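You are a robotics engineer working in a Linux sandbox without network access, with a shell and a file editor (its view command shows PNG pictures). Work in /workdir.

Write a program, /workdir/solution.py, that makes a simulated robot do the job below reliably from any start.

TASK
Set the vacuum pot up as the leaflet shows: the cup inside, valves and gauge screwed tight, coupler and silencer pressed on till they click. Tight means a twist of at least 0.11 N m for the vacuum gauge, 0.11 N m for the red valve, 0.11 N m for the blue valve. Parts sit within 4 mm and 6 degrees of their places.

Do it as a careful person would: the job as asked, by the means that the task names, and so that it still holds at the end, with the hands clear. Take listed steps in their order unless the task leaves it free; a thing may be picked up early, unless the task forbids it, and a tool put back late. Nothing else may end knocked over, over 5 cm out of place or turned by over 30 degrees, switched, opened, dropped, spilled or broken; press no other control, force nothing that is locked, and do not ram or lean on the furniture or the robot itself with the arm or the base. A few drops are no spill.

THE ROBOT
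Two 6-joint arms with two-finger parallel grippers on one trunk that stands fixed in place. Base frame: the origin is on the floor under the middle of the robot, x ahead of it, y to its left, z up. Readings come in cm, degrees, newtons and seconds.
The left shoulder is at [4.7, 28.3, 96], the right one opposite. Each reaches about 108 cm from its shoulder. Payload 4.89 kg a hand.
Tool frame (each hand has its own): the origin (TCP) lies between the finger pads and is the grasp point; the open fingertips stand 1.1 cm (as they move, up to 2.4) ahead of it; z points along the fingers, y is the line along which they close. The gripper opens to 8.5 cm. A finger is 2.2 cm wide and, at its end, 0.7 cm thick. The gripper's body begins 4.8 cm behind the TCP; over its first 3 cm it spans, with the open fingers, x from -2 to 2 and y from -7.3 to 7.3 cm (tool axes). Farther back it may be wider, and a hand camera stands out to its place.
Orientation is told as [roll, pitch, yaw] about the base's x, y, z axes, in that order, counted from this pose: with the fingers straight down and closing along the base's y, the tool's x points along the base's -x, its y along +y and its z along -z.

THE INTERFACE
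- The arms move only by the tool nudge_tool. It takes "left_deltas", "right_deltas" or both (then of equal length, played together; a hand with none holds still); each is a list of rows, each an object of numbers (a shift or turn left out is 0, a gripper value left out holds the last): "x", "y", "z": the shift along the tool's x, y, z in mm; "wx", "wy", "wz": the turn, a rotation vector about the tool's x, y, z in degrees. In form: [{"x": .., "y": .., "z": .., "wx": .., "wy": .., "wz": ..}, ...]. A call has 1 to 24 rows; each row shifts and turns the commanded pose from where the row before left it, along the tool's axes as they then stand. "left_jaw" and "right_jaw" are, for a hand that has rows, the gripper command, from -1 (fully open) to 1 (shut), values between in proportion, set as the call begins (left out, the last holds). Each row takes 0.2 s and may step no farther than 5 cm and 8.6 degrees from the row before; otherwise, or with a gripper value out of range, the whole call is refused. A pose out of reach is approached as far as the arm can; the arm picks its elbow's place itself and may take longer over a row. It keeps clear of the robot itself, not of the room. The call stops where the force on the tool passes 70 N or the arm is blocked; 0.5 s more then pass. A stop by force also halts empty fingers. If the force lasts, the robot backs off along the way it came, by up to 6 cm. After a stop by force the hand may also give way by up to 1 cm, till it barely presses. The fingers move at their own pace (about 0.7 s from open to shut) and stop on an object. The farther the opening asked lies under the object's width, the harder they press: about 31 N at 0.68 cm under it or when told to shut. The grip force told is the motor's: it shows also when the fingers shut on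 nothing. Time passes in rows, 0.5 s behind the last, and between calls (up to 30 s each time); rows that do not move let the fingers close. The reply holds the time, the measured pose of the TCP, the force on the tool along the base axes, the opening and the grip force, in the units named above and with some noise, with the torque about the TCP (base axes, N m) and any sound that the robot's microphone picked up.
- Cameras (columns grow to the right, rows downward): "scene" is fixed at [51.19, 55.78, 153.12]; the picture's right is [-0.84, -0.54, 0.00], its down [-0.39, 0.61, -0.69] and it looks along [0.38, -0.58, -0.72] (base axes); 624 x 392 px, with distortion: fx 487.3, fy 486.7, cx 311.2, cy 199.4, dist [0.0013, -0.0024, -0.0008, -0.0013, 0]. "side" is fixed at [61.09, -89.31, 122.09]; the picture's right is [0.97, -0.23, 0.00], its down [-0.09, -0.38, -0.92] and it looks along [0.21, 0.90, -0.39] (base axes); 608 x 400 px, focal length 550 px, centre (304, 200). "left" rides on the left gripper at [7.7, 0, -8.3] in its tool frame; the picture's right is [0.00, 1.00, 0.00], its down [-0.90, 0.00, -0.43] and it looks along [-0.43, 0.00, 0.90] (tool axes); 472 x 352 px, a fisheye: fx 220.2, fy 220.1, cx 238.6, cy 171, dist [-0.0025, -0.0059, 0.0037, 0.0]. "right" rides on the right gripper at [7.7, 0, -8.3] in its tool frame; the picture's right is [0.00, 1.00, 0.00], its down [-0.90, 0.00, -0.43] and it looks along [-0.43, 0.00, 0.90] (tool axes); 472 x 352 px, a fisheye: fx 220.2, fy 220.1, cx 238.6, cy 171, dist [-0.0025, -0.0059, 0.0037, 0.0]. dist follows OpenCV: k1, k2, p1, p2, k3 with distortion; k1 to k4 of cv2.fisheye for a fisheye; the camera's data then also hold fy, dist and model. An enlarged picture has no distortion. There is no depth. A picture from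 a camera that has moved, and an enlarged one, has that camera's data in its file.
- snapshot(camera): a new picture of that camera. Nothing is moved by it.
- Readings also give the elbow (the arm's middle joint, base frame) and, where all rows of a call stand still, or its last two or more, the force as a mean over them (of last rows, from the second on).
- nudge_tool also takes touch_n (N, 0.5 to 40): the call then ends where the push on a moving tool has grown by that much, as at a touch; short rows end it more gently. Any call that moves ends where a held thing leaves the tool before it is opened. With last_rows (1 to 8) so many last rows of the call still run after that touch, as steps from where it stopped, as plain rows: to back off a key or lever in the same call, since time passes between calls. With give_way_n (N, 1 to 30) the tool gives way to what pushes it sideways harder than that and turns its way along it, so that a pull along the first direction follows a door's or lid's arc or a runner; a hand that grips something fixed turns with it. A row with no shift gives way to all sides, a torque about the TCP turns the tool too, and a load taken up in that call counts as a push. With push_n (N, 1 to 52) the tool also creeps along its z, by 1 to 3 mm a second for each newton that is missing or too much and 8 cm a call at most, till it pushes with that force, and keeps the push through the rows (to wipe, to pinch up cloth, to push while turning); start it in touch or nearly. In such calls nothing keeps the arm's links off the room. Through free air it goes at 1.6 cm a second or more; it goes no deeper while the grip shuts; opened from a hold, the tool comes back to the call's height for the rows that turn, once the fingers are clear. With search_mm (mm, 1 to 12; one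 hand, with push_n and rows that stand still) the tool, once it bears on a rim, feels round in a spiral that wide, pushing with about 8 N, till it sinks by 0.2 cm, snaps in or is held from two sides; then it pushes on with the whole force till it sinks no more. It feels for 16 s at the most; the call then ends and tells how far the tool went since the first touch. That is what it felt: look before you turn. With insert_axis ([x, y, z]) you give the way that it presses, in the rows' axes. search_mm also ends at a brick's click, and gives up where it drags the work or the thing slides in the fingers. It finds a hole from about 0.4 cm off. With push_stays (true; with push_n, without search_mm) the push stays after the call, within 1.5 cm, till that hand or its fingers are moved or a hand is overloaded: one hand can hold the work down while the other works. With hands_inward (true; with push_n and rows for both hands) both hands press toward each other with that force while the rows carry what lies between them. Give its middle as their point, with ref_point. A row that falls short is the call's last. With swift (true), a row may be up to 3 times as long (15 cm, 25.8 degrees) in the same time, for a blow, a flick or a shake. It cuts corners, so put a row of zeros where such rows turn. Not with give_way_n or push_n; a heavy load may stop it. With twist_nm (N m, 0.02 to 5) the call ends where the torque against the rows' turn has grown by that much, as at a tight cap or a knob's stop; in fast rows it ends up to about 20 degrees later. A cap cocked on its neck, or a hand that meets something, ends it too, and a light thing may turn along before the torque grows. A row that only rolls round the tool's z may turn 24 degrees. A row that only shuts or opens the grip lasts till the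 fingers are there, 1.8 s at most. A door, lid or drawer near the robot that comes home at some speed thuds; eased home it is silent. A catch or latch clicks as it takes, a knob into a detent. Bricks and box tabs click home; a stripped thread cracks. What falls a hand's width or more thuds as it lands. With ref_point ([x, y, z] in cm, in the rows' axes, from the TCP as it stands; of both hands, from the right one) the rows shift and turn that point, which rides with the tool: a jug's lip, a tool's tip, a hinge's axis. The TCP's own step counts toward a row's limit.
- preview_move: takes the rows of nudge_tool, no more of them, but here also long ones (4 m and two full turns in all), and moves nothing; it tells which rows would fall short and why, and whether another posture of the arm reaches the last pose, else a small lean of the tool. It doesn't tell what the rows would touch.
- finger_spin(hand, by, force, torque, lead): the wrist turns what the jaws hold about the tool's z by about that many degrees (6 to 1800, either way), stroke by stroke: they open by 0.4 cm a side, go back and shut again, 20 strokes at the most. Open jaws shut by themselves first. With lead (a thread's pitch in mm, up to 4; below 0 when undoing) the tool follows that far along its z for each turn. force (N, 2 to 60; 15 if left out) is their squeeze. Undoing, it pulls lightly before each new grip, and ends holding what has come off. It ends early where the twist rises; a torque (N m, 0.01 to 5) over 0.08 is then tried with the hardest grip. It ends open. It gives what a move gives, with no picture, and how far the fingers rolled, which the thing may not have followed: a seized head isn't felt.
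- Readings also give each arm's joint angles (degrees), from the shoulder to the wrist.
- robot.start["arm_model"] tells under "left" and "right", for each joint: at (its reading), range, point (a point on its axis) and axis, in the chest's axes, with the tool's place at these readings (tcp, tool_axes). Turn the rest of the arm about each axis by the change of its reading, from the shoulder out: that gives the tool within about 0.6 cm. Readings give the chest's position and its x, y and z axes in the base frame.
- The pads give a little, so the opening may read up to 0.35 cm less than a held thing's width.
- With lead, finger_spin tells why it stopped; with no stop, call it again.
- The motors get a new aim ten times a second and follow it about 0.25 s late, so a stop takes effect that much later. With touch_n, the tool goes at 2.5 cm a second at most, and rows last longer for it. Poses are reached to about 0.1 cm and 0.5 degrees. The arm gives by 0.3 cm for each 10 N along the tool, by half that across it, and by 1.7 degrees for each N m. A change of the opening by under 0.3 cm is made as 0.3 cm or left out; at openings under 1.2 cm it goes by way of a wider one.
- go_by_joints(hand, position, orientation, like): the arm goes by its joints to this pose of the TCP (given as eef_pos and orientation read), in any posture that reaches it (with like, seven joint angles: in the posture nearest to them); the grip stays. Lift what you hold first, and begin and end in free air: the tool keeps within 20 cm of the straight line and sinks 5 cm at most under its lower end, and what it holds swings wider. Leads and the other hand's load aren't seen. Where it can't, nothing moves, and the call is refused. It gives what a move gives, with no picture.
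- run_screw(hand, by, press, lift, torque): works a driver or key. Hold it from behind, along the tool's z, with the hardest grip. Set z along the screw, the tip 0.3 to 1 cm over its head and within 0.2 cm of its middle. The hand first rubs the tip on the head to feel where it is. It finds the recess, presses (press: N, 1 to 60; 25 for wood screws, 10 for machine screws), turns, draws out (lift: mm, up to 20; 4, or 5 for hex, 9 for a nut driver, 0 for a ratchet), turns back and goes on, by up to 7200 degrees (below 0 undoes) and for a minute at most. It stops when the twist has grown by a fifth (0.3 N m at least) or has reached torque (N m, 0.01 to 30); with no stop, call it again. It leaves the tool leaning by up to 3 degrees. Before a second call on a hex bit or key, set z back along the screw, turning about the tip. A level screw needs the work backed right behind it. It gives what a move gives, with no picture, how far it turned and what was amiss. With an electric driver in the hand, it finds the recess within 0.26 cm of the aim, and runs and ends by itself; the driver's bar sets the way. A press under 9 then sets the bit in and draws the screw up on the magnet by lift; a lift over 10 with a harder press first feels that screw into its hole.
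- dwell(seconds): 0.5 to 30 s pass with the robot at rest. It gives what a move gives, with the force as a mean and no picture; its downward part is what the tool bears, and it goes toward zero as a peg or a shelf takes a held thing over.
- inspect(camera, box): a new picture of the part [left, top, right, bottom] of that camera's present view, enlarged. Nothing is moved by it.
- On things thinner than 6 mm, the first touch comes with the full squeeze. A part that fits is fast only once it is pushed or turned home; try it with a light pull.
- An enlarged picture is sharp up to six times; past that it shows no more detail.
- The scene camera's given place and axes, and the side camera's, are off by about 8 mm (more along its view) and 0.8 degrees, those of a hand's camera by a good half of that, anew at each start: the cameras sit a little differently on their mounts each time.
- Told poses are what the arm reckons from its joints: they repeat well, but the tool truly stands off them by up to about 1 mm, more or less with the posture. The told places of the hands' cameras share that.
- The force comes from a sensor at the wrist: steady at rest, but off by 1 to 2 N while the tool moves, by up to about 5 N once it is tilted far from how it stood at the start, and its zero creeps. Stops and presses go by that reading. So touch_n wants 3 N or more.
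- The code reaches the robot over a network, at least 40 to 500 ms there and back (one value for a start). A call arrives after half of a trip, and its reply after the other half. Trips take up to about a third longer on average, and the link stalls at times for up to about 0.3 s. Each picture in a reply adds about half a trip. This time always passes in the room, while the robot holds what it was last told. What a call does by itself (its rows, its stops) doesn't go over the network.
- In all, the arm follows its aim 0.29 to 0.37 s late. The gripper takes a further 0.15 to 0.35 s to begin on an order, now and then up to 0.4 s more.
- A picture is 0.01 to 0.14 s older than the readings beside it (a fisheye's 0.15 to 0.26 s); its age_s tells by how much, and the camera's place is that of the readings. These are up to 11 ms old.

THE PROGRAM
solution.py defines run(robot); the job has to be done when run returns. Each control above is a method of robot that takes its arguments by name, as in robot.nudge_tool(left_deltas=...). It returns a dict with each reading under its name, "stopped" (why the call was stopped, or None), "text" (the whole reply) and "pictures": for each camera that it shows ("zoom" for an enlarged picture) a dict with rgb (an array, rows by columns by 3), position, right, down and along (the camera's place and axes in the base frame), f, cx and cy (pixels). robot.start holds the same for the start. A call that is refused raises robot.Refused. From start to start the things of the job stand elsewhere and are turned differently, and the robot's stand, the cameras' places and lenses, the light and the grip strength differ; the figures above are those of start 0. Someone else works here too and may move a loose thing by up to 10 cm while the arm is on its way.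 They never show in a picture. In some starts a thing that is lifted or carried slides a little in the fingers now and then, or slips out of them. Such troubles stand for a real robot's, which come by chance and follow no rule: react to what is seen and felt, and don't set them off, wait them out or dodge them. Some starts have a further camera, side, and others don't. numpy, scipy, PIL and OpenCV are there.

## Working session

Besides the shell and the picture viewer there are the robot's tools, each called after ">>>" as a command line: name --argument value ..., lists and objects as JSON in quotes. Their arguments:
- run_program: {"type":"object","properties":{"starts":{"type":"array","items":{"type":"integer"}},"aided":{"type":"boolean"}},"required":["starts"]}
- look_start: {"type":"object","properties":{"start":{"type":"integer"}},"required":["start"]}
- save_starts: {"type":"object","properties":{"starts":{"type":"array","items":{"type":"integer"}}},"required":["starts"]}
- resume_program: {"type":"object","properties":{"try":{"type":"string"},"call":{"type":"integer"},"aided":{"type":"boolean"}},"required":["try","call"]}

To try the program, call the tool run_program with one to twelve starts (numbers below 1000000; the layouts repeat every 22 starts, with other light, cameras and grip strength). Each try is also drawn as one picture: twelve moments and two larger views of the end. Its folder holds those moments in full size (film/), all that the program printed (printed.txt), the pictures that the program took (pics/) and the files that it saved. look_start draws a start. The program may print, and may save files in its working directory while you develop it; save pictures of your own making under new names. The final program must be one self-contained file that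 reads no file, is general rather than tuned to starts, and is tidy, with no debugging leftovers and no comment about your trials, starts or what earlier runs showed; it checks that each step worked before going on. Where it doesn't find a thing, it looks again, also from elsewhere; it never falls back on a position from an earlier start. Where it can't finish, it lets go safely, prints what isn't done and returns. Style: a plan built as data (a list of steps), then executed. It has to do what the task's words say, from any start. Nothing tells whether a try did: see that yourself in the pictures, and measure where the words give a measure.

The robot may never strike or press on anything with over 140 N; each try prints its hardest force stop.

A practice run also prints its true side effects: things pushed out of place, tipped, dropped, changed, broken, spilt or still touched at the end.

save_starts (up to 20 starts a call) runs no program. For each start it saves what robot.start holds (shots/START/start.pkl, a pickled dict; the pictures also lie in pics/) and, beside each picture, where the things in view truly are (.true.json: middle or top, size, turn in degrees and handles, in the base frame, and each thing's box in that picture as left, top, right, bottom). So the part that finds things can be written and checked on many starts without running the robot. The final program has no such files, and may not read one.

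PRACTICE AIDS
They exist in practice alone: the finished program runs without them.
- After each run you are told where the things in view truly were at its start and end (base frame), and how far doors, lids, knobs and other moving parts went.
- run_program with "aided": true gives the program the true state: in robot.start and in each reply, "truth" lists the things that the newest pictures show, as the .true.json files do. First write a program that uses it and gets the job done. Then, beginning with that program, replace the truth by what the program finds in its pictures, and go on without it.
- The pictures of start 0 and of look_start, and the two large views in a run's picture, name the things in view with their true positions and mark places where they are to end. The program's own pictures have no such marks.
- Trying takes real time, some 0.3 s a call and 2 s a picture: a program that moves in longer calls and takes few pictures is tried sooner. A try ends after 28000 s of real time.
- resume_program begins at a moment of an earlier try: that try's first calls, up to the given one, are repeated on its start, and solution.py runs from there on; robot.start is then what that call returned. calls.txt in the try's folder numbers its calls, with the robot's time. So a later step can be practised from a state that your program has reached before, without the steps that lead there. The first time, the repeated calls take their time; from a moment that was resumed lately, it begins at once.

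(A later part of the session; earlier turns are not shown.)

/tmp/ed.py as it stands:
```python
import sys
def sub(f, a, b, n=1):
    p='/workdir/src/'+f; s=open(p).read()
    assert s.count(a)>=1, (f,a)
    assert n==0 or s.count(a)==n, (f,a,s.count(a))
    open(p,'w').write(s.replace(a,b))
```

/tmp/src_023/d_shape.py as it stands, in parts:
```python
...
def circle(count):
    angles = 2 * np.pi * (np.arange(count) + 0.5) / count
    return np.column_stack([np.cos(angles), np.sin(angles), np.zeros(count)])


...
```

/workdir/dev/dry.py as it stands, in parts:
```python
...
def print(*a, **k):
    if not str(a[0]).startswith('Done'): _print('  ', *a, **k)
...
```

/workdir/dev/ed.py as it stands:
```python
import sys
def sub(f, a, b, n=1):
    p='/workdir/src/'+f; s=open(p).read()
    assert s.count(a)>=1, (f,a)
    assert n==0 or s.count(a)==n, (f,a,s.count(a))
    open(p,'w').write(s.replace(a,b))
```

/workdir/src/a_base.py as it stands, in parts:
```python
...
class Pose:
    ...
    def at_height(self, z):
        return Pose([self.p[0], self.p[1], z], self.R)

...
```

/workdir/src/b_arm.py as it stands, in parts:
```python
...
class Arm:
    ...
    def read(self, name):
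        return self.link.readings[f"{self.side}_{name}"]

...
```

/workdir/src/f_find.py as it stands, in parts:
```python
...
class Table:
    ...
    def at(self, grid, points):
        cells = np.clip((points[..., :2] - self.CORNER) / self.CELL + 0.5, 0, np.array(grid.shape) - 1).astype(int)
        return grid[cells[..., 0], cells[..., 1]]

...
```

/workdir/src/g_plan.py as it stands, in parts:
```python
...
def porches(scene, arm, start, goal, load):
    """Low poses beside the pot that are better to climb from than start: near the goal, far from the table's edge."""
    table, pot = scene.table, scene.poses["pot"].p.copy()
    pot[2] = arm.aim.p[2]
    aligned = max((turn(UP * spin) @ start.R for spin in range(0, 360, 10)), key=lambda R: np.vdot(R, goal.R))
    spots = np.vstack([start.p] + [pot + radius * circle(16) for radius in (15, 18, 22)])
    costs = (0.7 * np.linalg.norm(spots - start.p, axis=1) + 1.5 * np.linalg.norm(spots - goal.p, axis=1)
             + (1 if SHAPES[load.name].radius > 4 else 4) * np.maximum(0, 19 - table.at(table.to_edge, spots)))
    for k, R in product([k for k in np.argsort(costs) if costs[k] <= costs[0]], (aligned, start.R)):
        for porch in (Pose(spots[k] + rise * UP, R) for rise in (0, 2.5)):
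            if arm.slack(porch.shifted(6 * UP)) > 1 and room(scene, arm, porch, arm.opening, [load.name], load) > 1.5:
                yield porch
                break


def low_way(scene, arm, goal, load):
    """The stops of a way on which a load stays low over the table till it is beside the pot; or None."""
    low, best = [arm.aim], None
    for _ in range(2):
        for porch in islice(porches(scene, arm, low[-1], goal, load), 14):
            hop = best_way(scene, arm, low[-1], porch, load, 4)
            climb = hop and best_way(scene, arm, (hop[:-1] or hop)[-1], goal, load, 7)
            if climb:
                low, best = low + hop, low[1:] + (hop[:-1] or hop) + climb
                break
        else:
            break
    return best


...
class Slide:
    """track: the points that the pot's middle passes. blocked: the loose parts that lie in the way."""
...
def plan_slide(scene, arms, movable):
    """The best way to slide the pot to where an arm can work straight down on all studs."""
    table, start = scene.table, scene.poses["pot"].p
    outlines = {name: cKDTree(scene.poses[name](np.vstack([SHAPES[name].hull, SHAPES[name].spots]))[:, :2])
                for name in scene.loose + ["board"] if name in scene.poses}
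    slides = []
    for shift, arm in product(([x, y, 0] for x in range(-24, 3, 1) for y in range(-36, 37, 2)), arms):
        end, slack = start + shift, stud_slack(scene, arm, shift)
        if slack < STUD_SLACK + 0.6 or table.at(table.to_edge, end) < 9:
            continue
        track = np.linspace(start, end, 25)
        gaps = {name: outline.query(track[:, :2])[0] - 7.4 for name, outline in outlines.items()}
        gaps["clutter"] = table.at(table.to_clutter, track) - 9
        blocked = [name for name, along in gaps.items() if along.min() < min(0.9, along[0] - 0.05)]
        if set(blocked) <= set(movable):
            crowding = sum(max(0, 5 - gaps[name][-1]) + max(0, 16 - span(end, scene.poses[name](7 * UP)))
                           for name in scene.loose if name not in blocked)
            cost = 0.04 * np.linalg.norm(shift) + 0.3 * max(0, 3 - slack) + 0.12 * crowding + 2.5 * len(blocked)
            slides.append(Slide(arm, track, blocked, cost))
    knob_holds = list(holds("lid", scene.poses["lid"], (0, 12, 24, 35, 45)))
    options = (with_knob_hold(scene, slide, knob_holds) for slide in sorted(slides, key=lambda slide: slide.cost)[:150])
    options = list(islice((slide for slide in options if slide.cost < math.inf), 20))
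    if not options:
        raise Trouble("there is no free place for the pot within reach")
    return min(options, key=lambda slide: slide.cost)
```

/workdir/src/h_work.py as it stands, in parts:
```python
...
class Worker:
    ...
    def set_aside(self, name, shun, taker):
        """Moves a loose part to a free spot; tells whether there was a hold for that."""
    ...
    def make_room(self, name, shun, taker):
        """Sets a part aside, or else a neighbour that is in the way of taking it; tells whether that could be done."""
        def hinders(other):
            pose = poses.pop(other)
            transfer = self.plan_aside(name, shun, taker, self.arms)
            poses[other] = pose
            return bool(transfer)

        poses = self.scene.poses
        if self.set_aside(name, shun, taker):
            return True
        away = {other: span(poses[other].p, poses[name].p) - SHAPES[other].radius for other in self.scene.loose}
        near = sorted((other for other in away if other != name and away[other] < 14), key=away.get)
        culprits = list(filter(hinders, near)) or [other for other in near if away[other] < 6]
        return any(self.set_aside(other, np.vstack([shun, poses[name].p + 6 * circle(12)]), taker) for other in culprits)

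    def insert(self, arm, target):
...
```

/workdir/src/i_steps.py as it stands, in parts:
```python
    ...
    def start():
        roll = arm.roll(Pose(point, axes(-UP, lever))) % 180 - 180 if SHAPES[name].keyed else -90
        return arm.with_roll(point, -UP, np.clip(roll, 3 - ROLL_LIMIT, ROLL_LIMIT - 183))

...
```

View /tmp/a.png

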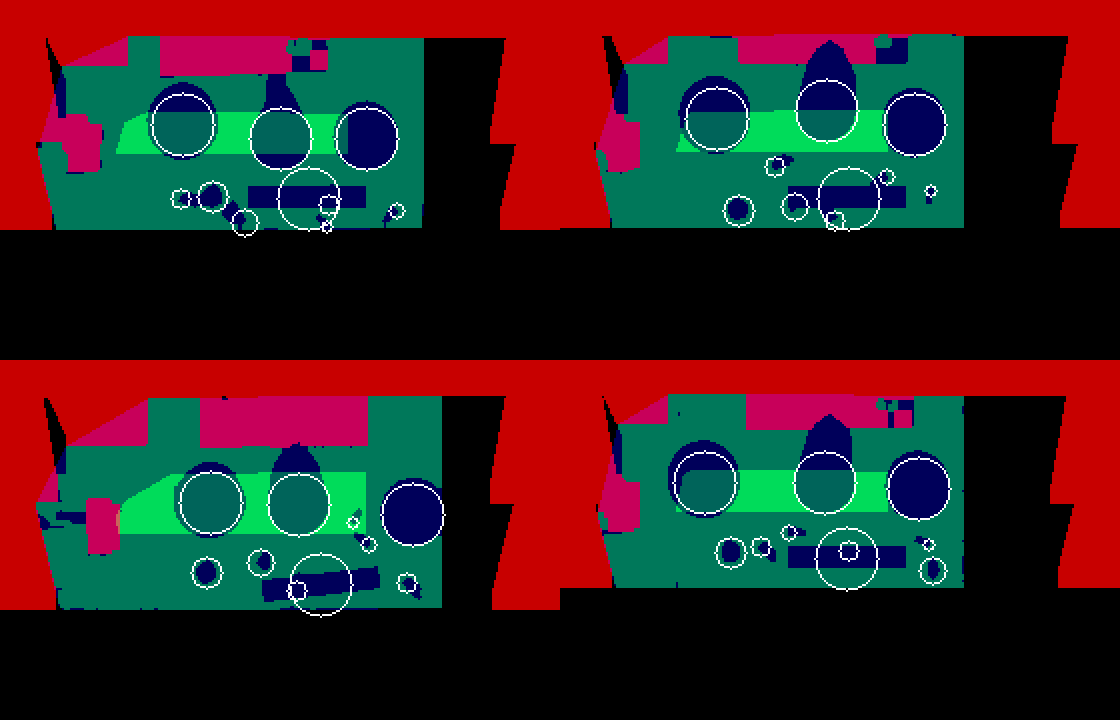

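```bash
cd /workdir/dev; export OMP_NUM_THREADS=1; cat > x.py <<'EOF'
from ed import sub
sub('g_plan.py','''    table, pot = scene.table, scene.poses["pot"].p.copy()
    pot[2] = arm.aim.p[2]
''','''    table, pot = scene.table, scene.poses["pot"].at_height(arm.aim.p[2]).p
''')
sub('g_plan.py','''    spots = np.vstack([start.p] + [pot + radius * circle(16) for radius in (15, 18, 22)])
''','''    spots = np.vstack([start.p, pot + 16 * circle(16), pot + 21 * circle(16), arm.aim.p + 14 * circle(12)])
''')
sub('g_plan.py','low[-1], goal, load), 14)','low[-1], goal, load), 30)')
sub('g_plan.py','''            cost = 0.04 * np.linalg.norm(shift) + 0.3 * max(0, 3 - slack) + 0.12 * crowding + 2.5 * len(blocked)
            slides.append(Slide(arm, track, blocked, cost))''','''            cost = (0.04 * np.linalg.norm(shift) + 0.3 * max(0, 3 - slack) + 0.12 * crowding + 2.5 * len(blocked)
                    + 0.2 * max(0, 19 - table.at(table.to_edge, end)))
            slides.append(Slide(arm, track, blocked, cost))''')
sub('g_plan.py','"""Low poses beside the pot that are better to climb from than start: near the goal, far from the table\'s edge."""','"""Low poses that are better for a load to climb from than start: near the goal, far from the table\'s edge."""')
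EOF
python3 x.py;  (timeout 570 python3 dry.py -v 025_start23 025_start27 025_start29 025_start34 025_start35 > /tmp/d1.txt 2>&1 &) ; timeout 570 python3 dry.py -v 025_start26 025_start30  025_start36 023_start11 023_start16 > /tmp/d2.txt 2>&1; sleep 5; cat /tmp/d1.txt | grep -a -A1 -E "^ +red" | cut -c1-170 | head -6; grep -ah -E "^02|Trouble" /tmp/d1.txt /tmp/d2.txt | cut -c1-260
```

```text
      redL0.8 tilt 35/55 [75. 25. 75.] [89. 28. 85.]
        way [74. 21. 79.] [88. 17. 79.] [88. 17. 79.] [88. 17. 91.] [87. 29. 91.] [87. 29. 91.] 0.2s
--
      redL1.8 tilt 13/65 [70.  1. 75.] [91. 34. 85.]
        way [72.  3. 80.] [72.  3. 81.] [86.  7. 81.] [86.  7. 80.] [85. 22. 83.] [85. 22. 91.] [89. 33. 91.] [89. 33. 91.] 0.3s
--
025_start23 cupR0.8(14) gasL1.7(22) lidR1.0(15) redL0.8(21) bluR1.2(7) gauL0.4(15) couR1.7(12) silR2.2(13) pot [86. 32.] rows 2259 high 253 waycpu 0.3 79s
025_start27 cupL1.8(19) gasL2.2(19) lidR1.2(15) redL1.8(15) bluL0.6(14) gauL0.0(16) couL3.5(23) silL2.8(16) pot [88. 37.] rows 2156 high 244 waycpu 0.3 89s
025_start29 cupR0.8(15) gasL1.9(23) lidR2.7(15) redR0.6(15) bluL1.0(9) gauL0.0(17) couR1.2(14) silR2.7(16) pot [88. 27.] rows 2308 high 257 waycpu 0.3 80s
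025_start34 cupL0.8(19) gasL1.6(24) lidR2.4(18) redL2.2(21) bluR0.7(22) gauL0.0(20) couL1.3(18) silR2.4(19) pot [85. 27.] rows 2142 high 260 waycpu 0.5 97s
025_start26 cupR0.5(19) gasL1.7(26) lidR1.0(16) redR0.7(21) bluL0.5(6) gauL0.1(19) couR1.2(16) silR2.2(17) pot [85. 19.] rows 2282 high 265 waycpu 0.3 69s
025_start30 cupL1.0(19) gasL1.9(22) lidR3.0(14) redL0.9(22) bluL1.9(21) gauL0.3(16) couL1.6(18) silR3.1(9) pot [88. 34.] rows 2183 high 274 waycpu 0.3 78s
025_start36 cupR0.8(19) gasL1.7(23) lidR1.9(15) redR0.9(27) bluL0.7(19) gauL0.1(21) couL2.4(13) silR2.1(19) pot [87. 26.] rows 2241 high 252 waycpu 0.4 68s
023_start11 cupL0.6(19) gasL1.6(25) lidR1.5(17) redR0.6(15) bluL0.9(15) gauL0.3(24) couR1.6(21) silR2.2(20) pot [84. 20.] rows 2191 high 247 waycpu 0.3 100s
023_start16 cupR0.6(18) gasL1.5(27) lidR0.4(19) redR0.8(19) bluL0.5(16) gauR0.0(19) couR1.4(18) pot [80. -6.] rows 2002 high 205 waycpu 0.3 53s
```

```bash
cd /workdir; cat src/[a-y]_*.py > /tmp/clean.py; awk 'length>120{print FILENAME":"FNR": "length}' src/*.py; python3 - <<'EOF'
import ast,re,collections
src=open('/tmp/clean.py').read(); t=ast.parse(src)
words=collections.Counter(re.findall(r'[A-Za-z_]\w*',src))
for n in ast.walk(t):
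    names=[]
    if isinstance(n,(ast.FunctionDef,ast.ClassDef)): names=[n.name]
    elif isinstance(n,(ast.Import,ast.ImportFrom)): names=[a.asname or a.name for a in n.names]
    elif isinstance(n,ast.Name) and isinstance(n.ctx,ast.Store): names=[n.id]
    elif isinstance(n,ast.Attribute) and isinstance(n.ctx,ast.Store): names=[n.attr]
    for x in names:
        if words[x]<2: print('unused',x,n.lineno)
for f in ast.walk(t):
    if isinstance(f,ast.FunctionDef):
        loads={n.id for n in ast.walk(f) if isinstance(n,ast.Name) and isinstance(n.ctx,ast.Load)}
        st={n.id for n in ast.walk(f) if isinstance(n,ast.Name) and isinstance(n.ctx,ast.Store)}|{a.arg for a in f.args.args}
        u=st-loads-{'_','self'}
        if u: print(f.name,u)
EOF
cat src/c_view.py src/e_fit.py
```

```text
src/h_work.py:296: 121
unused run 2192
unused __post_init__ 75
unused __matmul__ 78
unused __call__ 81
edges {'eye'}

# ---------------------------------------------------------------- pictures

INDEPENDENT_EDGES = 30


class View:
    """An enlarged picture from a hand camera, with that camera's corrected place."""

    def __init__(self, picture, side, tool, opening, mount, cast):
        self.rgb = picture["rgb"].astype(np.float32)
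        self.size = np.array(self.rgb.shape[1::-1])
        self.side, self.tool, self.opening = side, tool, opening
        self.fingers = (fingers(round(opening, 1)), tool @ FINGER_FRAME)
        self.told = Pose(picture["position"], axes(picture["along"], picture["right"]))
        self.f, self.centre = picture["f"], np.array([picture["cx"], picture["cy"]])
        self.blurred = {}
        self.remount(mount)
        red, green, blue = np.moveaxis(self.soft(1.0) + 6, -1, 0)
        self.tints = np.log(np.dstack([red / green, blue / green, (red + green + blue) / 255])) - np.float32(cast)

    def remount(self, mount):
        """mount: the camera's shift (cm) and turn (degrees) on the hand, in tool axes."""
        self.camera = Pose(self.told.p + self.tool.R @ mount[:3],
                           turn(self.tool.R @ mount[3:]) @ self.told.R)

    def project(self, points):
        q = self.camera.local(points)
        return q[..., :2] / np.maximum(q[..., 2:], 0.5) * self.f + self.centre

    def pixels(self, length, at):
        """How many pixels a length makes at a place."""
        return length * self.f / np.linalg.norm(at - self.camera.p, axis=-1)

    def shows(self, pixels, border=3):
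        return ((pixels > border) & (pixels < self.size - 1 - border)).all(-1)

    def soft(self, sigma):
        if sigma not in self.blurred:
            self.blurred[sigma] = cv2.GaussianBlur(self.rgb, (0, 0), sigma)
        return self.blurred[sigma]

    def normals(self, points, tangents):
        """Pixels of points on edges, and the directions across these edges in the picture."""
        pixels = self.project(points)
        along = unit(self.project(points + 0.01 * tangents) - pixels)
        return pixels, along[..., ::-1] * [1, -1]

    def find_edges(self, pixels, normals, reach):
        """The best edge within reach of each pixel, along its normal, and its contrast."""
        steps = np.arange(-reach - 1, reach + 1.01, 0.5)
        profile = sample(self.soft(1.0), pixels[:, None] + normals[:, None] * steps[:, None])
        slope = np.linalg.norm(profile[:, 2:] - profile[:, :-2], axis=2)
        steps = steps[1:-1]
        peak = (slope[:, 1:-1] >= slope[:, :-2]) & (slope[:, 1:-1] >= slope[:, 2:])
        worth = np.sqrt(slope[:, 1:-1]) * peak * (1 - 0.6 * (steps[1:-1] / reach) ** 2)
        k, i = worth.argmax(1) + 1, np.arange(len(pixels))
        a, b, c = slope[i, k - 1], slope[i, k], slope[i, k + 1]
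        fine = np.clip(0.5 * (a - c) / np.minimum(a - 2 * b + c, -1e-6), -1, 1)
        return pixels + normals * (steps[k] + 0.5 * fine)[:, None], b * peak[i, k - 1]

    def edge_score(self, pixels, normals, scale):
        """How well each of a batch of outlines lies on edges: 0 to 1."""
        image = self.soft(scale)
        step = sample(image, pixels + scale * normals) - sample(image, pixels - scale * normals)
        contrast = np.sqrt((step * step).sum(-1))
        return (contrast / (contrast + 14) * self.shows(pixels)).mean(-1)


def sample(image, pixels):
    pixels = np.clip(pixels, -9, 9999).astype(np.float32)
    return cv2.remap(image, pixels, None, cv2.INTER_LINEAR, borderMode=cv2.BORDER_REPLICATE)


def camera_of(tool):
    return tool @ CAMERA


def enlarge(arm, point, radius):
    """An enlarged picture of a ball of that radius round the point."""
    lens = arm.link.robot.start["pictures"][arm.side]
    height, width = lens["rgb"].shape[:2]
    q = camera_of(arm.pose).local(point)
    middle = unit(q[:2]) * math.radians(between(q, UP)) * lens["f"] + [lens["cx"], lens["cy"]]
    half = max(lens["f"] * math.atan(radius / np.linalg.norm(q)), 25)
    middle = np.clip(middle, half, np.array([width, height]) - half)
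    box = [int(round(n)) for n in (*(middle - half), *(middle + half))]
    picture = arm.link.call("inspect", camera=arm.side, box=box)["pictures"]["zoom"]
    return View(picture, arm.side, arm.pose, arm.opening, arm.mount, arm.cast)


def search(score, start, spread, rounds=8, batch=240):
    """Cross-entropy search for the best value of a score that takes a batch of guesses."""
    random = np.random.default_rng(1)
    best, mean, cover = np.array(start, float), np.array(start, float), np.diag(np.square(spread, dtype=float))
    for _ in range(rounds):
        guesses = np.vstack([best, random.multivariate_normal(mean, cover, batch, check_valid="ignore")])
        scores = score(guesses)
        elite = guesses[np.argsort(-scores)[:batch // 10]]
        best, mean = elite[0], elite.mean(0)
        cover = 0.75 * np.atleast_2d(np.cov(elite.T)) + 0.25 * cover
    return best, scores.max()


def polish(outline, start, reaches, prior, tolerance=0.0):
    """Fits outline(x), a list of (view, points, tangents), to the edges in the views.

    prior(x) gives further misses, which are to stay small too. Returns x and the share of the
    outline that then lies on an edge, within the tolerance (cm)."""
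    x = np.array(start, float)
    for reach in reaches:
        found = []
        for view, points, tangents in outline(x):
            pixels, normals = view.normals(points, tangents)
            edges, contrast = view.find_edges(pixels, normals, reach)
            shown = view.shows(pixels)
            found.append((edges, normals, np.clip((contrast - 3) / 6, 0, 1) * shown, shown))

        def misses(x):
            return np.concatenate([((edges - view.project(points)) * normals).sum(1)
                                   for (view, points, _), (edges, normals, _, _) in zip(outline(x), found)])

        clear, shown = (np.concatenate([f[i] for f in found]) for i in (2, 3))
        now, own = misses(x), prior(x)
        steps = 1e-3 * np.eye(len(x))
        slopes = np.column_stack([np.r_[misses(x + step) - now, prior(x + step) - own] for step in steps]) / 1e-3
        change = np.zeros(len(x))
        for _ in range(8):
            left = now + slopes[:len(now)] @ change
            trust = clear * math.sqrt(INDEPENDENT_EDGES / len(now)) / np.hypot(1, left / max(0.6, reach / 4))
            weights = np.r_[trust, np.ones(len(own))]
            change = np.linalg.lstsq(slopes * weights[:, None], -np.r_[now, own] * weights, rcond=None)[0]
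        x = x + change
    close = np.concatenate([np.maximum(1.5, view.pixels(tolerance, points)) for view, points, _ in outline(x)])
    return x, ((np.abs(misses(x)) < close) & (clear > 0.2)).sum() / max(shown.sum(), 0.5 * len(shown))


def line(a, b, count):
    a, b = np.array(a, float), np.array(b, float)
    t = (np.arange(count)[:, None] + 0.5) / count
    return a + t * (b - a), np.tile(unit(b - a), (count, 1))


def joined(pieces):
    return tuple(np.concatenate(column) for column in zip(*pieces))


def pad_outline(opening, signs):
    """The edges of the finger pads that the hand's own camera sees, in the tool frame."""
    y, tip = opening / 2, tip_depth(opening)
    front, rear = tip - 0.5, tip - PAD_LENGTH
    points, tangents = joined([
        line([-1.1, y, front], [-1.1, y, rear + 0.3], 24),
        line([-0.65, y, tip], [0.65, y, tip], 14),
        line([1.09, y + 0.152, front], [1.09, y + 0.152, rear + 0.3], 24),
        line([1.09, y + 0.657, front], [1.09, y + 0.657, rear + 0.7], 24),
        line([1.09, y + 0.25, rear], [1.09, y + 0.55, rear], 8)])
    return joined([(points * [1, s, 1], tangents * [1, s, 1]) for s in signs])


def mount_from_pads(outlines):
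    """The camera's true seat on the hand, and the share of the pads' outlines that fits it."""
    def score(shifts, scale):
        total = 0
        for view, points, tangents in outlines:
            pixels = view.project(points - (shifts @ view.tool.R.T)[:, None])
            total += view.edge_score(pixels, view.normals(points, tangents)[1], scale)
        return total

    def outline(mount):
        for view, _, _ in outlines:
            view.remount(mount)
        return outlines

    outline(np.zeros(6))
    seeds = [search(lambda s: score(s, 5.0), CAMERA.axis * depth, [0.45] * 3, 6, 400)[0]
             for depth in (-1.0, 0.0, 1.0)]
    shifts = [search(lambda s: score(s, 2.0), seed, [0.12] * 3, 5) for seed in seeds]
    shift = max(shifts, key=lambda found: found[1])[0]
    return polish(outline, np.r_[shift, 0, 0, 0], (6, 4, 3, 2, 2), lambda mount: 0.2 * mount)


def colour_cast(view):
    """How the colours of a view that shows the table differ from the usual ones."""
    tints, (tone, tolerance) = view.tints[::4, ::4].reshape(-1, 3), COLOURS["table"]
    middle = np.array(tone)
    for _ in range(3):
        middle = np.median(tints[np.argsort(-likeness(tints, middle, tolerance))[:len(tints) // 4]], 0)
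    return middle - tone


def calibrate(arm):
    """From pictures of the pads: the camera's mount, the share of their outlines that fits, and these outlines."""
    outlines = []
    for opening, groups in ((2.0, [(-1, 1)]), (FULL_OPENING, [(-1,), (1,)])):
        arm.grip(opening)
        for signs in groups:
            view = enlarge(arm, arm.pose([0, np.mean(signs) * (opening / 2 + 0.3), tip_depth(opening) - 1.9]), 2.7)
            points, tangents = pad_outline(view.opening, signs)
            outlines.append((view, view.tool(points), tangents @ view.tool.R.T))
    return *mount_from_pads(outlines), outlines


# ---------------------------------------------------------------- fitting a shape to pictures

@dataclass
class Sighting:
    pose: Pose
    colour: float = 0.0
    outline: float = 0.0

    @property
    def worth(self):
        return self.colour + self.outline


def likeness(tints, tones, tolerances):
    return 1 / (1 + (((tints - tones) / tolerances) ** 2).sum(-1) ** 2)


def colour_match(shape, turns, places, views, usable, every=1):
    """For a batch of poses: how well the skin's colours, and not its surroundings', match the views.

    usable(view, pixels, every) tells which of the spots may be looked at."""
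    spots, normals, tones, tolerances = (a[::every].astype(np.float32) for a in (
        shape.spots, shape.normals, shape.tones, shape.tolerances))
    middles, turns = places + turns @ shape.middle, np.swapaxes(turns, 1, 2).astype(np.float32)
    inside, around, seen, beside, whole = np.zeros((5, len(places)))
    for view in views:
        k = np.flatnonzero(view.shows(view.project(middles), -view.pixels(shape.radius / 2, middles)[:, None]))
        if not len(k):
            continue
        points, outwards = spots @ turns[k] + places[k, None].astype(np.float32), normals @ turns[k]
        facing = (outwards @ unit(view.camera.p - middles[k])[..., None].astype(np.float32))[..., 0]
        pixels = view.project(points)
        shown = view.shows(pixels) * usable(view, pixels, every)
        front, limb = np.maximum(facing, 0), shown * (np.abs(facing) < 0.3)
        halo = view.project(points + 0.35 * outwards)
        inside[k] += (front * shown * likeness(sample(view.tints, pixels), tones, tolerances)).sum(1)
        around[k] += (limb * likeness(sample(view.tints, halo), tones, tolerances)).sum(1)
        seen[k] += (front * shown).sum(1)
        beside[k] += limb.sum(1)
        whole[k] = np.maximum(whole[k], front.sum(1))
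    return inside / np.maximum(seen, 0.3 * whole + 1e-6) - 0.5 * around / (beside + 3)


FINE = ((0.7, 0.06),)


class Fit:
    """Fits a shape to views near a guess.

    spread: how far off the guess may be, along and about the axes of frame (cm, degrees).
    held: solids that are in the way in the last view only. hues: what colours count beside edges."""

    def __init__(self, shape, guess, views, others, spread, frame=np.eye(3), held=(), hues=1.0):
        self.shape, self.guess, self.pose, self.views = shape, guess, guess, views
        self.spread, self.frame, self.hues = np.array(spread, float), frame, hues
        self.blocking = {view: others + [view.fingers] for view in views}
        self.blocking[views[-1]] += held

    def nudged(self, x):
        """Turns and places of the pose shifted by x[:3] and turned about its middle by x[3:]."""
        rotvec, axis = x[..., 3:] @ self.frame.T, self.pose.axis
        if not self.shape.keyed:
            rotvec = rotvec - (rotvec @ axis)[..., None] * axis
        turns = turn(rotvec) @ self.pose.R
        return turns, self.pose(self.shape.middle) + x[..., :3] @ self.frame.T - turns @ self.shape.middle

    def moved(self, x):
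        return Pose(*self.nudged(x)[::-1])

    def strayed(self, turns, places):
        shift = places + turns @ self.shape.middle - self.guess(self.shape.middle)
        tip = np.degrees(np.cross(self.guess.axis, turns[..., 2]))
        return np.concatenate([shift @ self.frame, tip @ self.frame], -1) / self.spread

    def cues(self):
        """Which spots each view has in sight, and the edges that it shows."""
        shape, pose = self.shape, self.pose
        lifted, spots, edges = pose(shape.spots + 0.05 * shape.normals), {}, []
        for view in self.views:
            eye, others = view.camera.p, self.blocking[view]
            averted = shape.normals @ pose.R.T @ unit(eye - pose.p) < 0.3
            spots[view] = in_sight(lifted, eye, others) & (averted | in_sight(lifted, eye, [(shape, pose)]))
            points, tangents = shape.edges(pose.local(eye))
            seen = view.shows(view.project(pose(points))) & in_sight(pose(points), eye, [(shape, pose)] + others)
            if seen.sum() > 10:
                edges.append((view, points[seen], tangents[seen]))
        return (lambda view, _, every: spots[view][::every]), edges

    def roughly(self, scale, blur):
        usable, edges = self.cues()

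        def score(xs):
            turns, places = self.nudged(xs)
            total = self.hues and self.hues * colour_match(self.shape, turns, places, self.views, usable, 2)
            for view, points, tangents in edges:
                pixels = view.project(points @ np.swapaxes(turns, 1, 2) + places[:, None])
                across = view.normals(self.pose(points), tangents @ self.pose.R.T)[1]
                width = round(max(1.0, view.pixels(blur, self.pose.p)))
                total += view.edge_score(pixels, across, width) / len(edges)
            return total - 0.004 * (self.strayed(turns, places) ** 2).sum(1)

        self.pose = self.moved(search(score, np.zeros(6), self.spread * scale, 7, 160)[0])

    def denied(self, worth):
        """Whether enough of the thing would be in sight, and yet is not seen with that worth."""
        edges = self.cues()[1]
        whole = len(self.shape.edges(self.pose.local(self.views[0].camera.p))[0])
        return sum(len(points) for _, points, _ in edges) > 0.2 * whole and self.sighting(FINE).worth < worth

    def sighting(self, stages=((1.0, 0.12), (0.35, 0.05))):
        for scale, blur in stages:
            self.roughly(scale, blur)
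        usable, edges = self.cues()
        if not edges:
            return Sighting(self.pose)

        def outline(x):
            there = self.moved(x)
            return [(view, there(points), tangents @ there.R.T) for view, points, tangents in edges]

        def prior(x):
            return np.r_[self.strayed(*self.nudged(x)), 0.3 * x / self.spread]

        x, share = polish(outline, np.zeros(6), (5, 4, 3), prior, 0.06)
        pose = self.moved(x)
        return Sighting(pose, colour_match(self.shape, pose.R[None], pose.p[None], self.views, usable)[0], share)
```

```bash
cd /workdir; cat src/d_shape.py; cat dev/hooks.py | head -150
```

```text
# ---------------------------------------------------------------- shapes (cm; z is a thing's axis)

# Colour: middle and half-width of log(red / green), log(blue / green) and log(brightness / table's).
COLOURS = {
    "table": ((-0.17, -0.17, -0.20), (0.15, 0.16, 1.10)),
    "wood": ((0.33, -0.38, -0.05), (0.18, 0.20, 0.90)),
    "steel": ((0.05, -0.06, 0.10), (0.12, 0.12, 1.30)),
    "white": ((0.04, -0.04, 0.60), (0.14, 0.14, 0.60)),
    "black": ((0.02, -0.03, -1.05), (0.16, 0.19, 0.72)),
    "brass": ((0.28, -1.10, -0.30), (0.20, 0.42, 1.20)),
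    "bronze": ((0.42, -0.68, -0.38), (0.16, 0.22, 0.80)),
    "red": ((1.12, -0.14, -0.20), (0.45, 0.20, 1.00)),
    "rubber": ((0.81, -0.43, -0.15), (0.30, 0.22, 0.90)),
    "pink": ((0.64, 0.16, 0.35), (0.28, 0.18, 0.70)),
    "blue": ((-0.40, 0.59, -0.20), (0.35, 0.36, 1.10)),
}
GAP_CAP = 3.0


def circle(count):
    angles = 2 * np.pi * (np.arange(count) + 0.5) / count
    return np.column_stack([np.cos(angles), np.sin(angles), np.zeros(count)])


def scatter(count):
    """Points spread evenly over the unit square, as two columns."""
    k = np.arange(count)[:, None]
    return (k + 0.5) / count, k * 0.618034 % 1


def polygon_gap(corners, points):
    """Signed distance of points from a polygon."""
    sides = np.roll(corners, -1, 0) - corners
    x, y = points[:, :1] - corners[:, 0], points[:, 1:2] - corners[:, 1]
    dx, dy = sides.T
    t = np.clip((x * dx + y * dy) / (dx * dx + dy * dy), 0, 1)
    crossed = ((y < 0) != (y < dy)) & ((x * dy < y * dx) == (dy > 0))
    return np.sqrt(((x - t * dx) ** 2 + (y - t * dy) ** 2).min(1)) * (1 - 2 * (crossed.sum(1) % 2))


class Turned:
    """A solid of revolution. profile: its corners (radius, height, colour of the face that follows),
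    outwards along the bottom and then upwards; rims: the corners that show as edges."""

    def __init__(self, profile, rims=(), hub=(0, 0, 0)):
        self.corners = np.array([corner[:2] for corner in profile], float)
        self.colours = [corner[2] if corner[2:] else None for corner in profile]
        self.rims, self.hub = self.corners[list(rims)], np.array(hub, float)
        self.section = np.where(self.corners[:, :1] == 0, self.corners - [9, 0], self.corners)
        self.hull = np.vstack([self.hub + r * circle(20) + z * UP for r, z in self.corners])

    def faces(self):
        for a, b, colour in zip(self.corners, np.roll(self.corners, -1, 0), self.colours):
            if a[0] + b[0] > 0:
                yield a, b - a, colour

    def gap(self, points):
        q = points - self.hub
        return polygon_gap(self.section, np.column_stack([np.hypot(q[:, 0], q[:, 1]), q[:, 2]]))

    def skin(self, density):
        for (r, z), (dr, dz), colour in self.faces():
            area = math.pi * (2 * r + dr) * math.hypot(dr, dz)
            t, angle = scatter(math.ceil(area * density(colour)) + 5)
            out = np.hstack([np.cos(2 * np.pi * angle), np.sin(2 * np.pi * angle), 0 * t])
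            yield self.hub + (r + t * dr) * out + (z + t * dz) * UP, unit(dz * out - dr * UP), colour

    def edges(self, eye):
        for r, z in self.rims:
            out = circle(int(np.clip(30 * r, 16, 90)))
            yield self.hub + r * out + z * UP, np.cross(UP, out)
        eye = eye - self.hub
        for (r, z), (dr, dz), colour in self.faces():
            if colour and dz > 0.5:
                cosine = (r + dr / dz * (eye[2] - z)) / max(math.hypot(*eye[:2]), 1e-6)
                for sign in (-1, 1) if abs(cosine) < 0.95 else ():
                    out = heading(bearing(eye) + sign * math.degrees(math.acos(cosine)))
                    foot = self.hub + r * out + z * UP
                    yield line(foot, foot + dr * out + dz * UP, int(dz / 0.16))


class Prism:
    """A convex polygon (anticlockwise) drawn out from one height to another."""

    def __init__(self, corners, low, high, colour=None):
        self.corners, self.low, self.high, self.colour = np.array(corners, float), low, high, colour
        self.foot = np.column_stack([self.corners, np.full(len(corners), low)])
        self.rise = (high - low) * UP
        self.hull = np.vstack([self.foot, self.foot + self.rise])

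    def sides(self):
        return zip(self.foot, np.roll(self.foot, -1, 0))

    def gap(self, points):
        across = polygon_gap(self.corners, points)
        along = np.maximum(self.low - points[:, 2], points[:, 2] - self.high)
        return np.where((across > 0) & (along > 0), np.hypot(across, along), np.maximum(across, along))

    def skin(self, density):
        middle = self.foot.mean(0)
        for a, b in self.sides():
            s, t = scatter(math.ceil(np.linalg.norm(np.cross(b - a, self.rise)) * density(self.colour)))
            yield a + s * (b - a) + t * self.rise, unit(np.cross(b - a, UP)) + 0 * s, self.colour
            s, t = scatter(math.ceil(np.cross(a - middle, b - middle)[2] / 2 * density(self.colour)))
            fan = middle + np.sqrt(s) * (a + t * (b - a) - middle)
            yield fan, -UP + 0 * s, self.colour
            yield fan + self.rise, UP + 0 * s, self.colour

    def edges(self, eye=None, spacing=0.25):
        for a, b in self.sides():
            for start, end in ((a, b), (a + self.rise, b + self.rise), (a, a + self.rise)):
                yield line(start, end, int(np.clip(np.linalg.norm(end - start) / spacing, 2, 30)))


def block(x, y, z, colour=None):
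    return Prism([(x[0], y[0]), (x[1], y[0]), (x[1], y[1]), (x[0], y[1])], *z, colour)


def rod(radius, low, high, hub=(0, 0, 0)):
    return Turned([(0, low), (radius, low), (radius, high), (0, high)], hub=hub)


class Shape:
    """A thing's solid, with spots on its skin to compare with pictures.

    keyed: whether a turn about its axis shows. stress: colours that count for more."""

    def __init__(self, pieces, keyed=False, stress=None):
        self.pieces, self.keyed = pieces, keyed
        self.boxes = [(piece.hull.min(0) - GAP_CAP, piece.hull.max(0) + GAP_CAP) for piece in pieces]
        self.hull = np.vstack([piece.hull for piece in pieces])
        self.height = self.hull[:, 2].max()
        self.middle = UP * self.height / 2
        self.radius = np.linalg.norm(self.hull - self.middle, axis=1).max()
        if stress is not None:
            self.spots, self.normals, self.tones, self.tolerances = self.dotted(stress)

    def dotted(self, stress, count=320):
        def faces(scale):
            return [face for piece in self.pieces
                    for face in piece.skin(lambda colour: scale * stress.get(colour, 1)) if face[2]]

        scale = 20 * count / sum(len(spots) for spots, _, _ in faces(20))
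        return joined([(spots, normals, *(np.tile(c, (len(spots), 1)) for c in COLOURS[colour]))
                       for spots, normals, colour in faces(scale)])

    def gap(self, points):
        gaps = np.full(len(points), GAP_CAP)
        for piece, (low, high) in zip(self.pieces, self.boxes):
            near = ((points > low) & (points < high)).all(1)
            if near.any():
                gaps[near] = np.minimum(gaps[near], piece.gap(points[near]))
        return gaps

    def edges(self, eye):
        return joined([edge for piece in self.pieces for edge in piece.edges(eye)])


def gap(points, solids):
    """How far points are from the nearest of the (shape, pose) pairs, up to GAP_CAP."""
    listed = points.reshape(-1, 3)
    gaps = np.full(len(listed), GAP_CAP)
    for shape, pose in solids:
        near = ((listed - pose(shape.middle)) ** 2).sum(1) < (shape.radius + GAP_CAP) ** 2
        if near.any():
            gaps[near] = np.minimum(gaps[near], shape.gap(pose.local(listed[near])))
    return gaps.reshape(points.shape[:-1])


def in_sight(points, eye, solids):
    """Which of the points the eye sees past the solids."""
    way, left = unit(eye - points), np.linalg.norm(eye - points, axis=1) - 1
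    seen, gone = np.ones(len(points), bool), np.full(len(points), 0.12)
    for _ in range(32):
        live = np.flatnonzero(seen & (gone < left))
        gaps = gap(points[live] + way[live] * gone[live, None], solids)
        seen[live] = gaps > -0.04
        gone[live] += np.maximum(gaps + 0.07, 0.14)
    return seen


def valve_shape(colour):
    hexagon = [1.08 * heading(60 * k)[:2] for k in range(6)]
    return Shape([
        Prism(hexagon, 0, 1.1, "steel"), Prism(hexagon, 3.3, 4.3, "steel"),
        Turned([(0, 1.1), (0.9, 1.1, "steel"), (1.08, 1.72), (1.12, 1.72, colour), (1.12, 2.62),
                (1.08, 2.62, "steel"), (0.9, 3.3), (0, 3.3)], rims=(3, 4)),
        Turned([(0, 4.3), (0.4, 4.3, "brass"), (0.4, 5.25), (0.3, 5.4, "brass"), (0, 5.4)], rims=(3,)),
        block((1.14, 1.6), (-0.48, 0.48), (0.9, 3.78), colour)],
        keyed=True, stress={colour: 2.5, "brass": 6})


def stud_shape(name, washer):
    return Turned([(0, 1.2), (1.65, 1.2), (1.65, 1.3, washer), (1.02, 1.3), (1.0, 1.7, "brass"), (0.5, 1.7, "brass"),
                   (0.5, 2.5), (0.4, 2.65, "brass"), (0, 2.65)], rims=(2, 7), hub=STUDS[name])


STUDS = {"gauge": 4.5 * heading(90), "blue valve": 4.5 * heading(210), "red valve": 4.5 * heading(330)}
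SHAPES = {
    "pot": Shape([Turned([(0, 0), (7.4, 0), (7.4, 8.1), (8.06, 8.1), (8.06, 8.5, "steel"), (7.15, 8.5),
                          (7.15, 0.9), (3.24, 0.9), (3.24, 2.15, "steel"), (2.5, 2.15), (2.5, 0.9, "steel"),
                          (0, 0.9)], rims=(4, 5, 8))], stress={}),
    "gasket": Shape([Turned([(8.15, 0), (8.65, 0, "rubber"), (8.65, 1.8, "rubber"), (8.4, 1.8, "rubber"),
                             (8.15, 1.5), (8.15, 1.08, "rubber"), (7.0, 1.08), (7.0, 0.7), (8.15, 0.7)],
                            rims=(1, 2, 6, 7))], stress={}),
    "lid": Shape([Turned([(0, 0), (8.02, 0), (8.02, 1.2), (0, 1.2)], rims=(2,)),
                  Turned([(0, 1.2), (1.2, 1.2, "black"), (1.2, 3.3, "black"), (0.9, 3.6, "black"), (0, 3.6)]),
                  stud_shape("gauge", "black"), stud_shape("blue valve", "blue"), stud_shape("red valve", "red")],
                 keyed=True, stress={"red": 4, "blue": 4, "brass": 2}),
    "cup": Shape([Turned([(0, 0), (2.3, 0), (2.86, 6), (2.66, 6), (2.5, 4.3, "pink"), (0, 4.3)],
                         rims=(1, 2, 3, 4))], stress={}),
    "gauge": Shape([Turned([(0, 0), (0.45, 0, "brass"), (0.92, 0, "brass"), (0.92, 1.2), (0.68, 1.2, "brass"),
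                            (0.68, 3.2, "black"), (2.15, 3.2, "black"), (2.48, 3.6, "black"), (2.48, 5.03),
                            (2.53, 5.03), (2.53, 5.45), (2.23, 5.33, "white"), (0, 5.33)],
                           rims=(2, 7, 9, 10, 11))], stress={"white": 2, "brass": 2}),
    "red valve": valve_shape("red"),
    "blue valve": valve_shape("blue"),
    "silencer": Shape([Turned([(0, 0), (0.45, 0, "brass"), (0.87, 0, "brass"), (0.87, 1.35), (0.82, 1.35, "bronze"),
                               (0.58, 3.3), (0.35, 3.5, "bronze"), (0, 3.5)], rims=(1, 2, 3, 6))],
                      stress={"brass": 1.5}),
    "coupler": Shape([Turned([(0, 0), (0.45, 0, "steel"), (0.95, 0), (1.02, 0.25, "steel"), (1.02, 1.65),
                              (0.95, 1.65, "steel"), (0.95, 2.3, "steel"), (0.42, 2.75), (0.42, 2.95, "steel"),
                              (0.38, 4.5, "steel"), (0, 4.5)], rims=(1, 2, 3, 4, 6, 8, 9))], stress={}),
    "board": Shape([block((-14.5, 14.5), (-2.5, 2.5), (0, 0.9), "wood")]
                   + [rod(radius, 0.9, 1.9, (x, 0, 0)) for x, radius in
                      ((-8.5, 0.4), (-2.0, 0.4), (3.45, 0.4), (8.4, 0.3), (12.9, 0.3))], keyed=True, stress={}),
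}

# The fingers' frame: its x is the tool's y, its y the tool's z.
FINGER_FRAME = Pose(np.zeros(3), np.column_stack([Y, UP, X]))
HAND_BODY = Shape([block((-2.1, 2.1), (-4.2, 4.2), (-11.4, -4.8)), rod(3.9, -20, -9.5), rod(6.0, -30, -18.5),
                   block((-5.5, -3.0), (-1.9, 1.9), (-13.1, -9.5)), block((3.0, 10.3), (-2.0, 2.0), (-12.4, -7.8))])


@lru_cache
def fingers(opening):
    y, tip = opening / 2, tip_depth(opening)
    outlines = [([(y, tip), (y, tip - PAD_LENGTH), (y + 0.66, tip - PAD_LENGTH), (y + 0.66, tip)], PAD_HALF),
                ([(y + 0.6, tip - 0.7), (y + 0.2, tip - 4.6), (y + 1.9, tip - 4.6), (y + 1.45, tip - 0.9)], PAD_HALF),
                ([(y + 0.3, tip - 3.9), (0.8, -5.0), (0.8, -9.0), (6.8, -9.0), (6.8, -6.6),
                  (y + 3.4, tip - 4.3), (y + 1.7, tip - 3.2)], 1.95)]
    return Shape([Prism((np.array(corners) * [sign, 1])[::sign], -half, half)
                  for corners, half in outlines for sign in (1, -1)])


# ---- development hooks
import pickle, time, traceback
np.set_printoptions(suppress=True, linewidth=200, precision=2)
TRUTH = {}
NAMES = {'pot': 'vacuum pot', 'gasket': 'gasket', 'lid': 'pot lid', 'cup': 'silicone cup', 'gauge': 'vacuum gauge', 'red valve': 'red valve', 'blue valve': 'blue valve', 'silencer': 'silencer', 'coupler': 'hose coupler', 'board': 'fittings board'}
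_LOG = open('log.txt', 'w')
_T0 = time.process_time()
_N = [0]
LIMIT = [2400]
def log(*a): print(*a, file=_LOG, flush=True)
_call = Link.call
def _logged(self, control, **kw):
    try:
        rep = _call(self, control, **kw)
    except Exception as e:
        log('  REFUSED', control, repr(e)[:300]); raise
    _N[0] += 1
    if self.readings['clock'] > LIMIT[0]: log('TIME LIMIT'); raise SystemExit('time limit')
    for th in rep.get('truth') or []: TRUTH[th['name']] = dict(th, n=_N[0])
    if control != 'inspect':
        h = kw.get('hand') or ('left' if 'left_deltas' in kw else 'right')
        l = self.readings
        extra = ' / '.join(x for x in rep['text'].split('\n') if not x.startswith(('left_', 'right_', 'chest', 'clock', 'left joints', 'right joints', 'stops so far')))
        opt = {k: (len(v) if 'deltas' in k else (round(v, 2) if isinstance(v, float) else v)) for k, v in kw.items() if k not in ('hand', 'insert_axis')}
        log(f'  [{_N[0]}] {l["clock"]} {h[0].upper()} {control[:6]}', ' '.join(f'{k.replace("_deltas","").replace("left_","").replace("right_","")}={v}' for k, v in opt.items()), l[h + '_eef_pos'], l[h + '_orientation'], 'F', l[h + '_wrist_force'], 'M', l[h + '_moment'], 'w', l[h + '_width'], l[h + '_gripper_force'], '|', extra[:500])
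    return rep
Link.call = _logged
_enlarge = enlarge
def enlarge(arm, point, radius):
    v = _enlarge(arm, point, radius)
    v.name = f'v{_N[0]:03d}'
    ok, jpg = cv2.imencode('.png', v.rgb.astype(np.uint8))
    pic = dict(png=jpg, position=v.told.p, along=v.told.axis, right=v.told.R[:, 0], f=v.f, cx=v.centre[0], cy=v.centre[1])
    pickle.dump(dict(pic=pic, tool=(v.tool.p, v.tool.R), opening=v.opening, mount=arm.mount, cast=arm.cast, side=arm.side, truth=dict(TRUTH), point=np.array(point), radius=radius), open(v.name + '.pkl', 'wb'))
    return v
def boxmid(name, pose):
    h = SHAPES[name].hull; return pose((h.min(0) + h.max(0)) / 2)
def told(name, pose):
    if pose is None: return f'{name} NONE'
    s = f'{name} {boxmid(name, pose)} t{between(pose.axis, UP):.0f}'
    t = TRUTH.get(NAMES[name])
    if t: s += f' ERR {boxmid(name, pose) - np.array(t["centre"])} dt{between(pose.axis, UP) - t["tilt"]:.0f}' + (' (old)' if t['n'] < _N[0] - 3 else '')
    return s
def _wrap(owner, name, after):
    f = getattr(owner, name) if not isinstance(owner, dict) else owner[name]
    def g(*a, **k):
        t = time.process_time(); r = f(*a, **k); after(r, time.process_time() - t, *a, **k); return r
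    if isinstance(owner, dict): owner[name] = g
    else: setattr(owner, name, g)
def _dump(scene, tag, **more):
    pickle.dump(dict(poses={k: (p.p, p.R) for k, p in scene.poses.items()}, mounted=list(scene.mounted), home=set(scene.home), table=dict(vars(scene.table)) if tag == 'update' else None, truth=dict(TRUTH), **more), open(f's{_N[0]:03d}_{tag}.pkl', 'wb'))
_IN = [0]
def _examined(self, name, pose, r, views):
    log(f'EXAMINE {told(name, r.pose)} {r.colour:.2f}+{r.outline:.2f} moved {np.linalg.norm(boxmid(name, r.pose) - boxmid(name, pose)) if r.pose else 0:.2f}', *[v.name for v in views])
    _dump(self, 'examine' + name[:3], name=name, guess=(pose.p, pose.R), found=((r.pose or pose).p, (r.pose or pose).R), views=[v.name for v in views])
_search = Scene.search
def _search2(self, name, views, **k):
    t = time.process_time(); _IN[0] = 1
    try: r = _search(self, name, views, **k)
    finally: _IN[0] = 0
    if k: _examined(self, name, self.poses[name], r, views)
    else: log(f'SEARCH {told(name, r.pose)} {r.colour:.2f}+{r.outline:.2f} {time.process_time() - t:.0f}s')
    return r
Scene.search = _search2
_wrap(Scene, 'update', lambda r, t, s, views: _dump(s, 'update', views=[v.name for v in views]))
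_wrap(Worker, 'all_agree', lambda r, t, w, name, seen, views: r or log('DISAGREE', name))
_refit = Scene.refit
def _refit2(self, name, pose, views, **k):
    r = _refit(self, name, pose, views, **k)
    if not _IN[0]: _examined(self, name, pose, r, views)
    return r
Scene.refit = _refit2
_wrap(Worker, 'confirm', lambda r, t, w, arm, name: log('CONFIRM', told(name, w.scene.poses[name]), f'v{_N[0]:03d}'))
_in_hand = Worker.look_in_hand
def _in_hand2(w, arm):
    h = w.load(arm); before = arm.pose @ h.tool.inverse(); _dump(w.scene, 'inhand', name=h.name, guess=(before.p, before.R), views=[f'v{_N[0] + 1:03d}']); r = _in_hand(w, arm); after = arm.pose @ h.tool.inverse()
    log(f'INHAND {r} before', told(h.name, before), '| after', told(h.name, after), f'v{_N[0]:03d}')
    return r
Worker.look_in_hand = _in_hand2
def _planned(T, t, scene, arms, *a, **k):
    import sys; name = sys._getframe(2).f_locals['name']
    _dump(scene, 'plan', name=name)
    if not T: return log('PLAN', name, 'NONE', f'{t:.0f}s')
    a = scene.poses[name] @ T.hold.tool; b = T.target @ T.hold.tool
    log('PLAN', name, T.arm.side, 'cost %.2f chord %.1f w %.1f open %.1f tilt %d/%d roll %d/%d slack %.1f/%.1f room %.2f/%.2f' % (T.cost, T.hold.chord, T.hold.width, T.hold.opening, between(a.axis, -UP), between(b.axis, -UP), T.arm.roll(a), T.arm.roll(b), T.arm.slack(a), T.arm.slack(b), approach_room(scene, T.arm, a, T.hold.opening), approach_room(scene, T.arm, b, T.hold.opening, [name])), T.hold.tool.p, 'to', T.target.p, f'{t:.0f}s')
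_wrap(globals(), 'plan_transfer', _planned)
_wrap(globals(), 'plan_slide', lambda r, t, *a: log('SLIDE', r.arm.side, r.track[0], r.shift, r.blocked, f'cost {r.cost:.1f} chord {r.hold.chord:.1f} {t:.0f}s'))
_wrap(globals(), 'calibrate', lambda r, t, arm: log('CALIB', arm.side, f'{r[1]:.2f}', r[0], arm.cast, f'{t:.0f}s'))
_wrap(Worker, 'adjust_mounts', lambda r, t, w, *a: log('ADJUST', *[a.mount for a in w.arms], f'{t:.0f}s'))
_wrap(Worker, 'touch_table', lambda r, t, *a: log(f'TABLE {r:.2f}'))
def _trouble(self, *a):
    Exception.__init__(self, *a); log('TROUBLE', *a, '@', '<'.join(f.name for f in traceback.extract_stack()[-2:-8:-1] if f.name != 'g'))
Trouble.__init__ = _trouble
_print = print
def print(*a, **k):
    if 'file' not in k:
        log('PRINT', *a, f'(call {_N[0]}, cpu {time.process_time() - _T0:.0f})')
        if str(a[0]).startswith('Done'): return
        a = (f'[{_N[0]}]', *a)
    _print(*a, **k)
_run = run
def run(robot):
    try: _run(robot)
    except SystemExit: print('TIME LIMIT')
    except Exception:
        log(traceback.format_exc()); raise
    print('END', f'cpu {time.process_time() - _T0:.0f}')
```

```bash
cd /workdir/dev; cat > x.py <<'EOF'
from ed import sub
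sub('h_work.py','''        return any(self.set_aside(other, np.vstack([shun, poses[name].p + 6 * circle(12)]), taker) for other in culprits)
''','''        shun = np.vstack([shun, poses[name].p + 6 * circle(12)])
        return any(self.set_aside(other, shun, taker) for other in culprits)
''')
EOF
python3 x.py; ./b.sh; cd ..; python3 -c "import ast;ast.parse(open('solution.py').read())"
```

```text
(no output)
```

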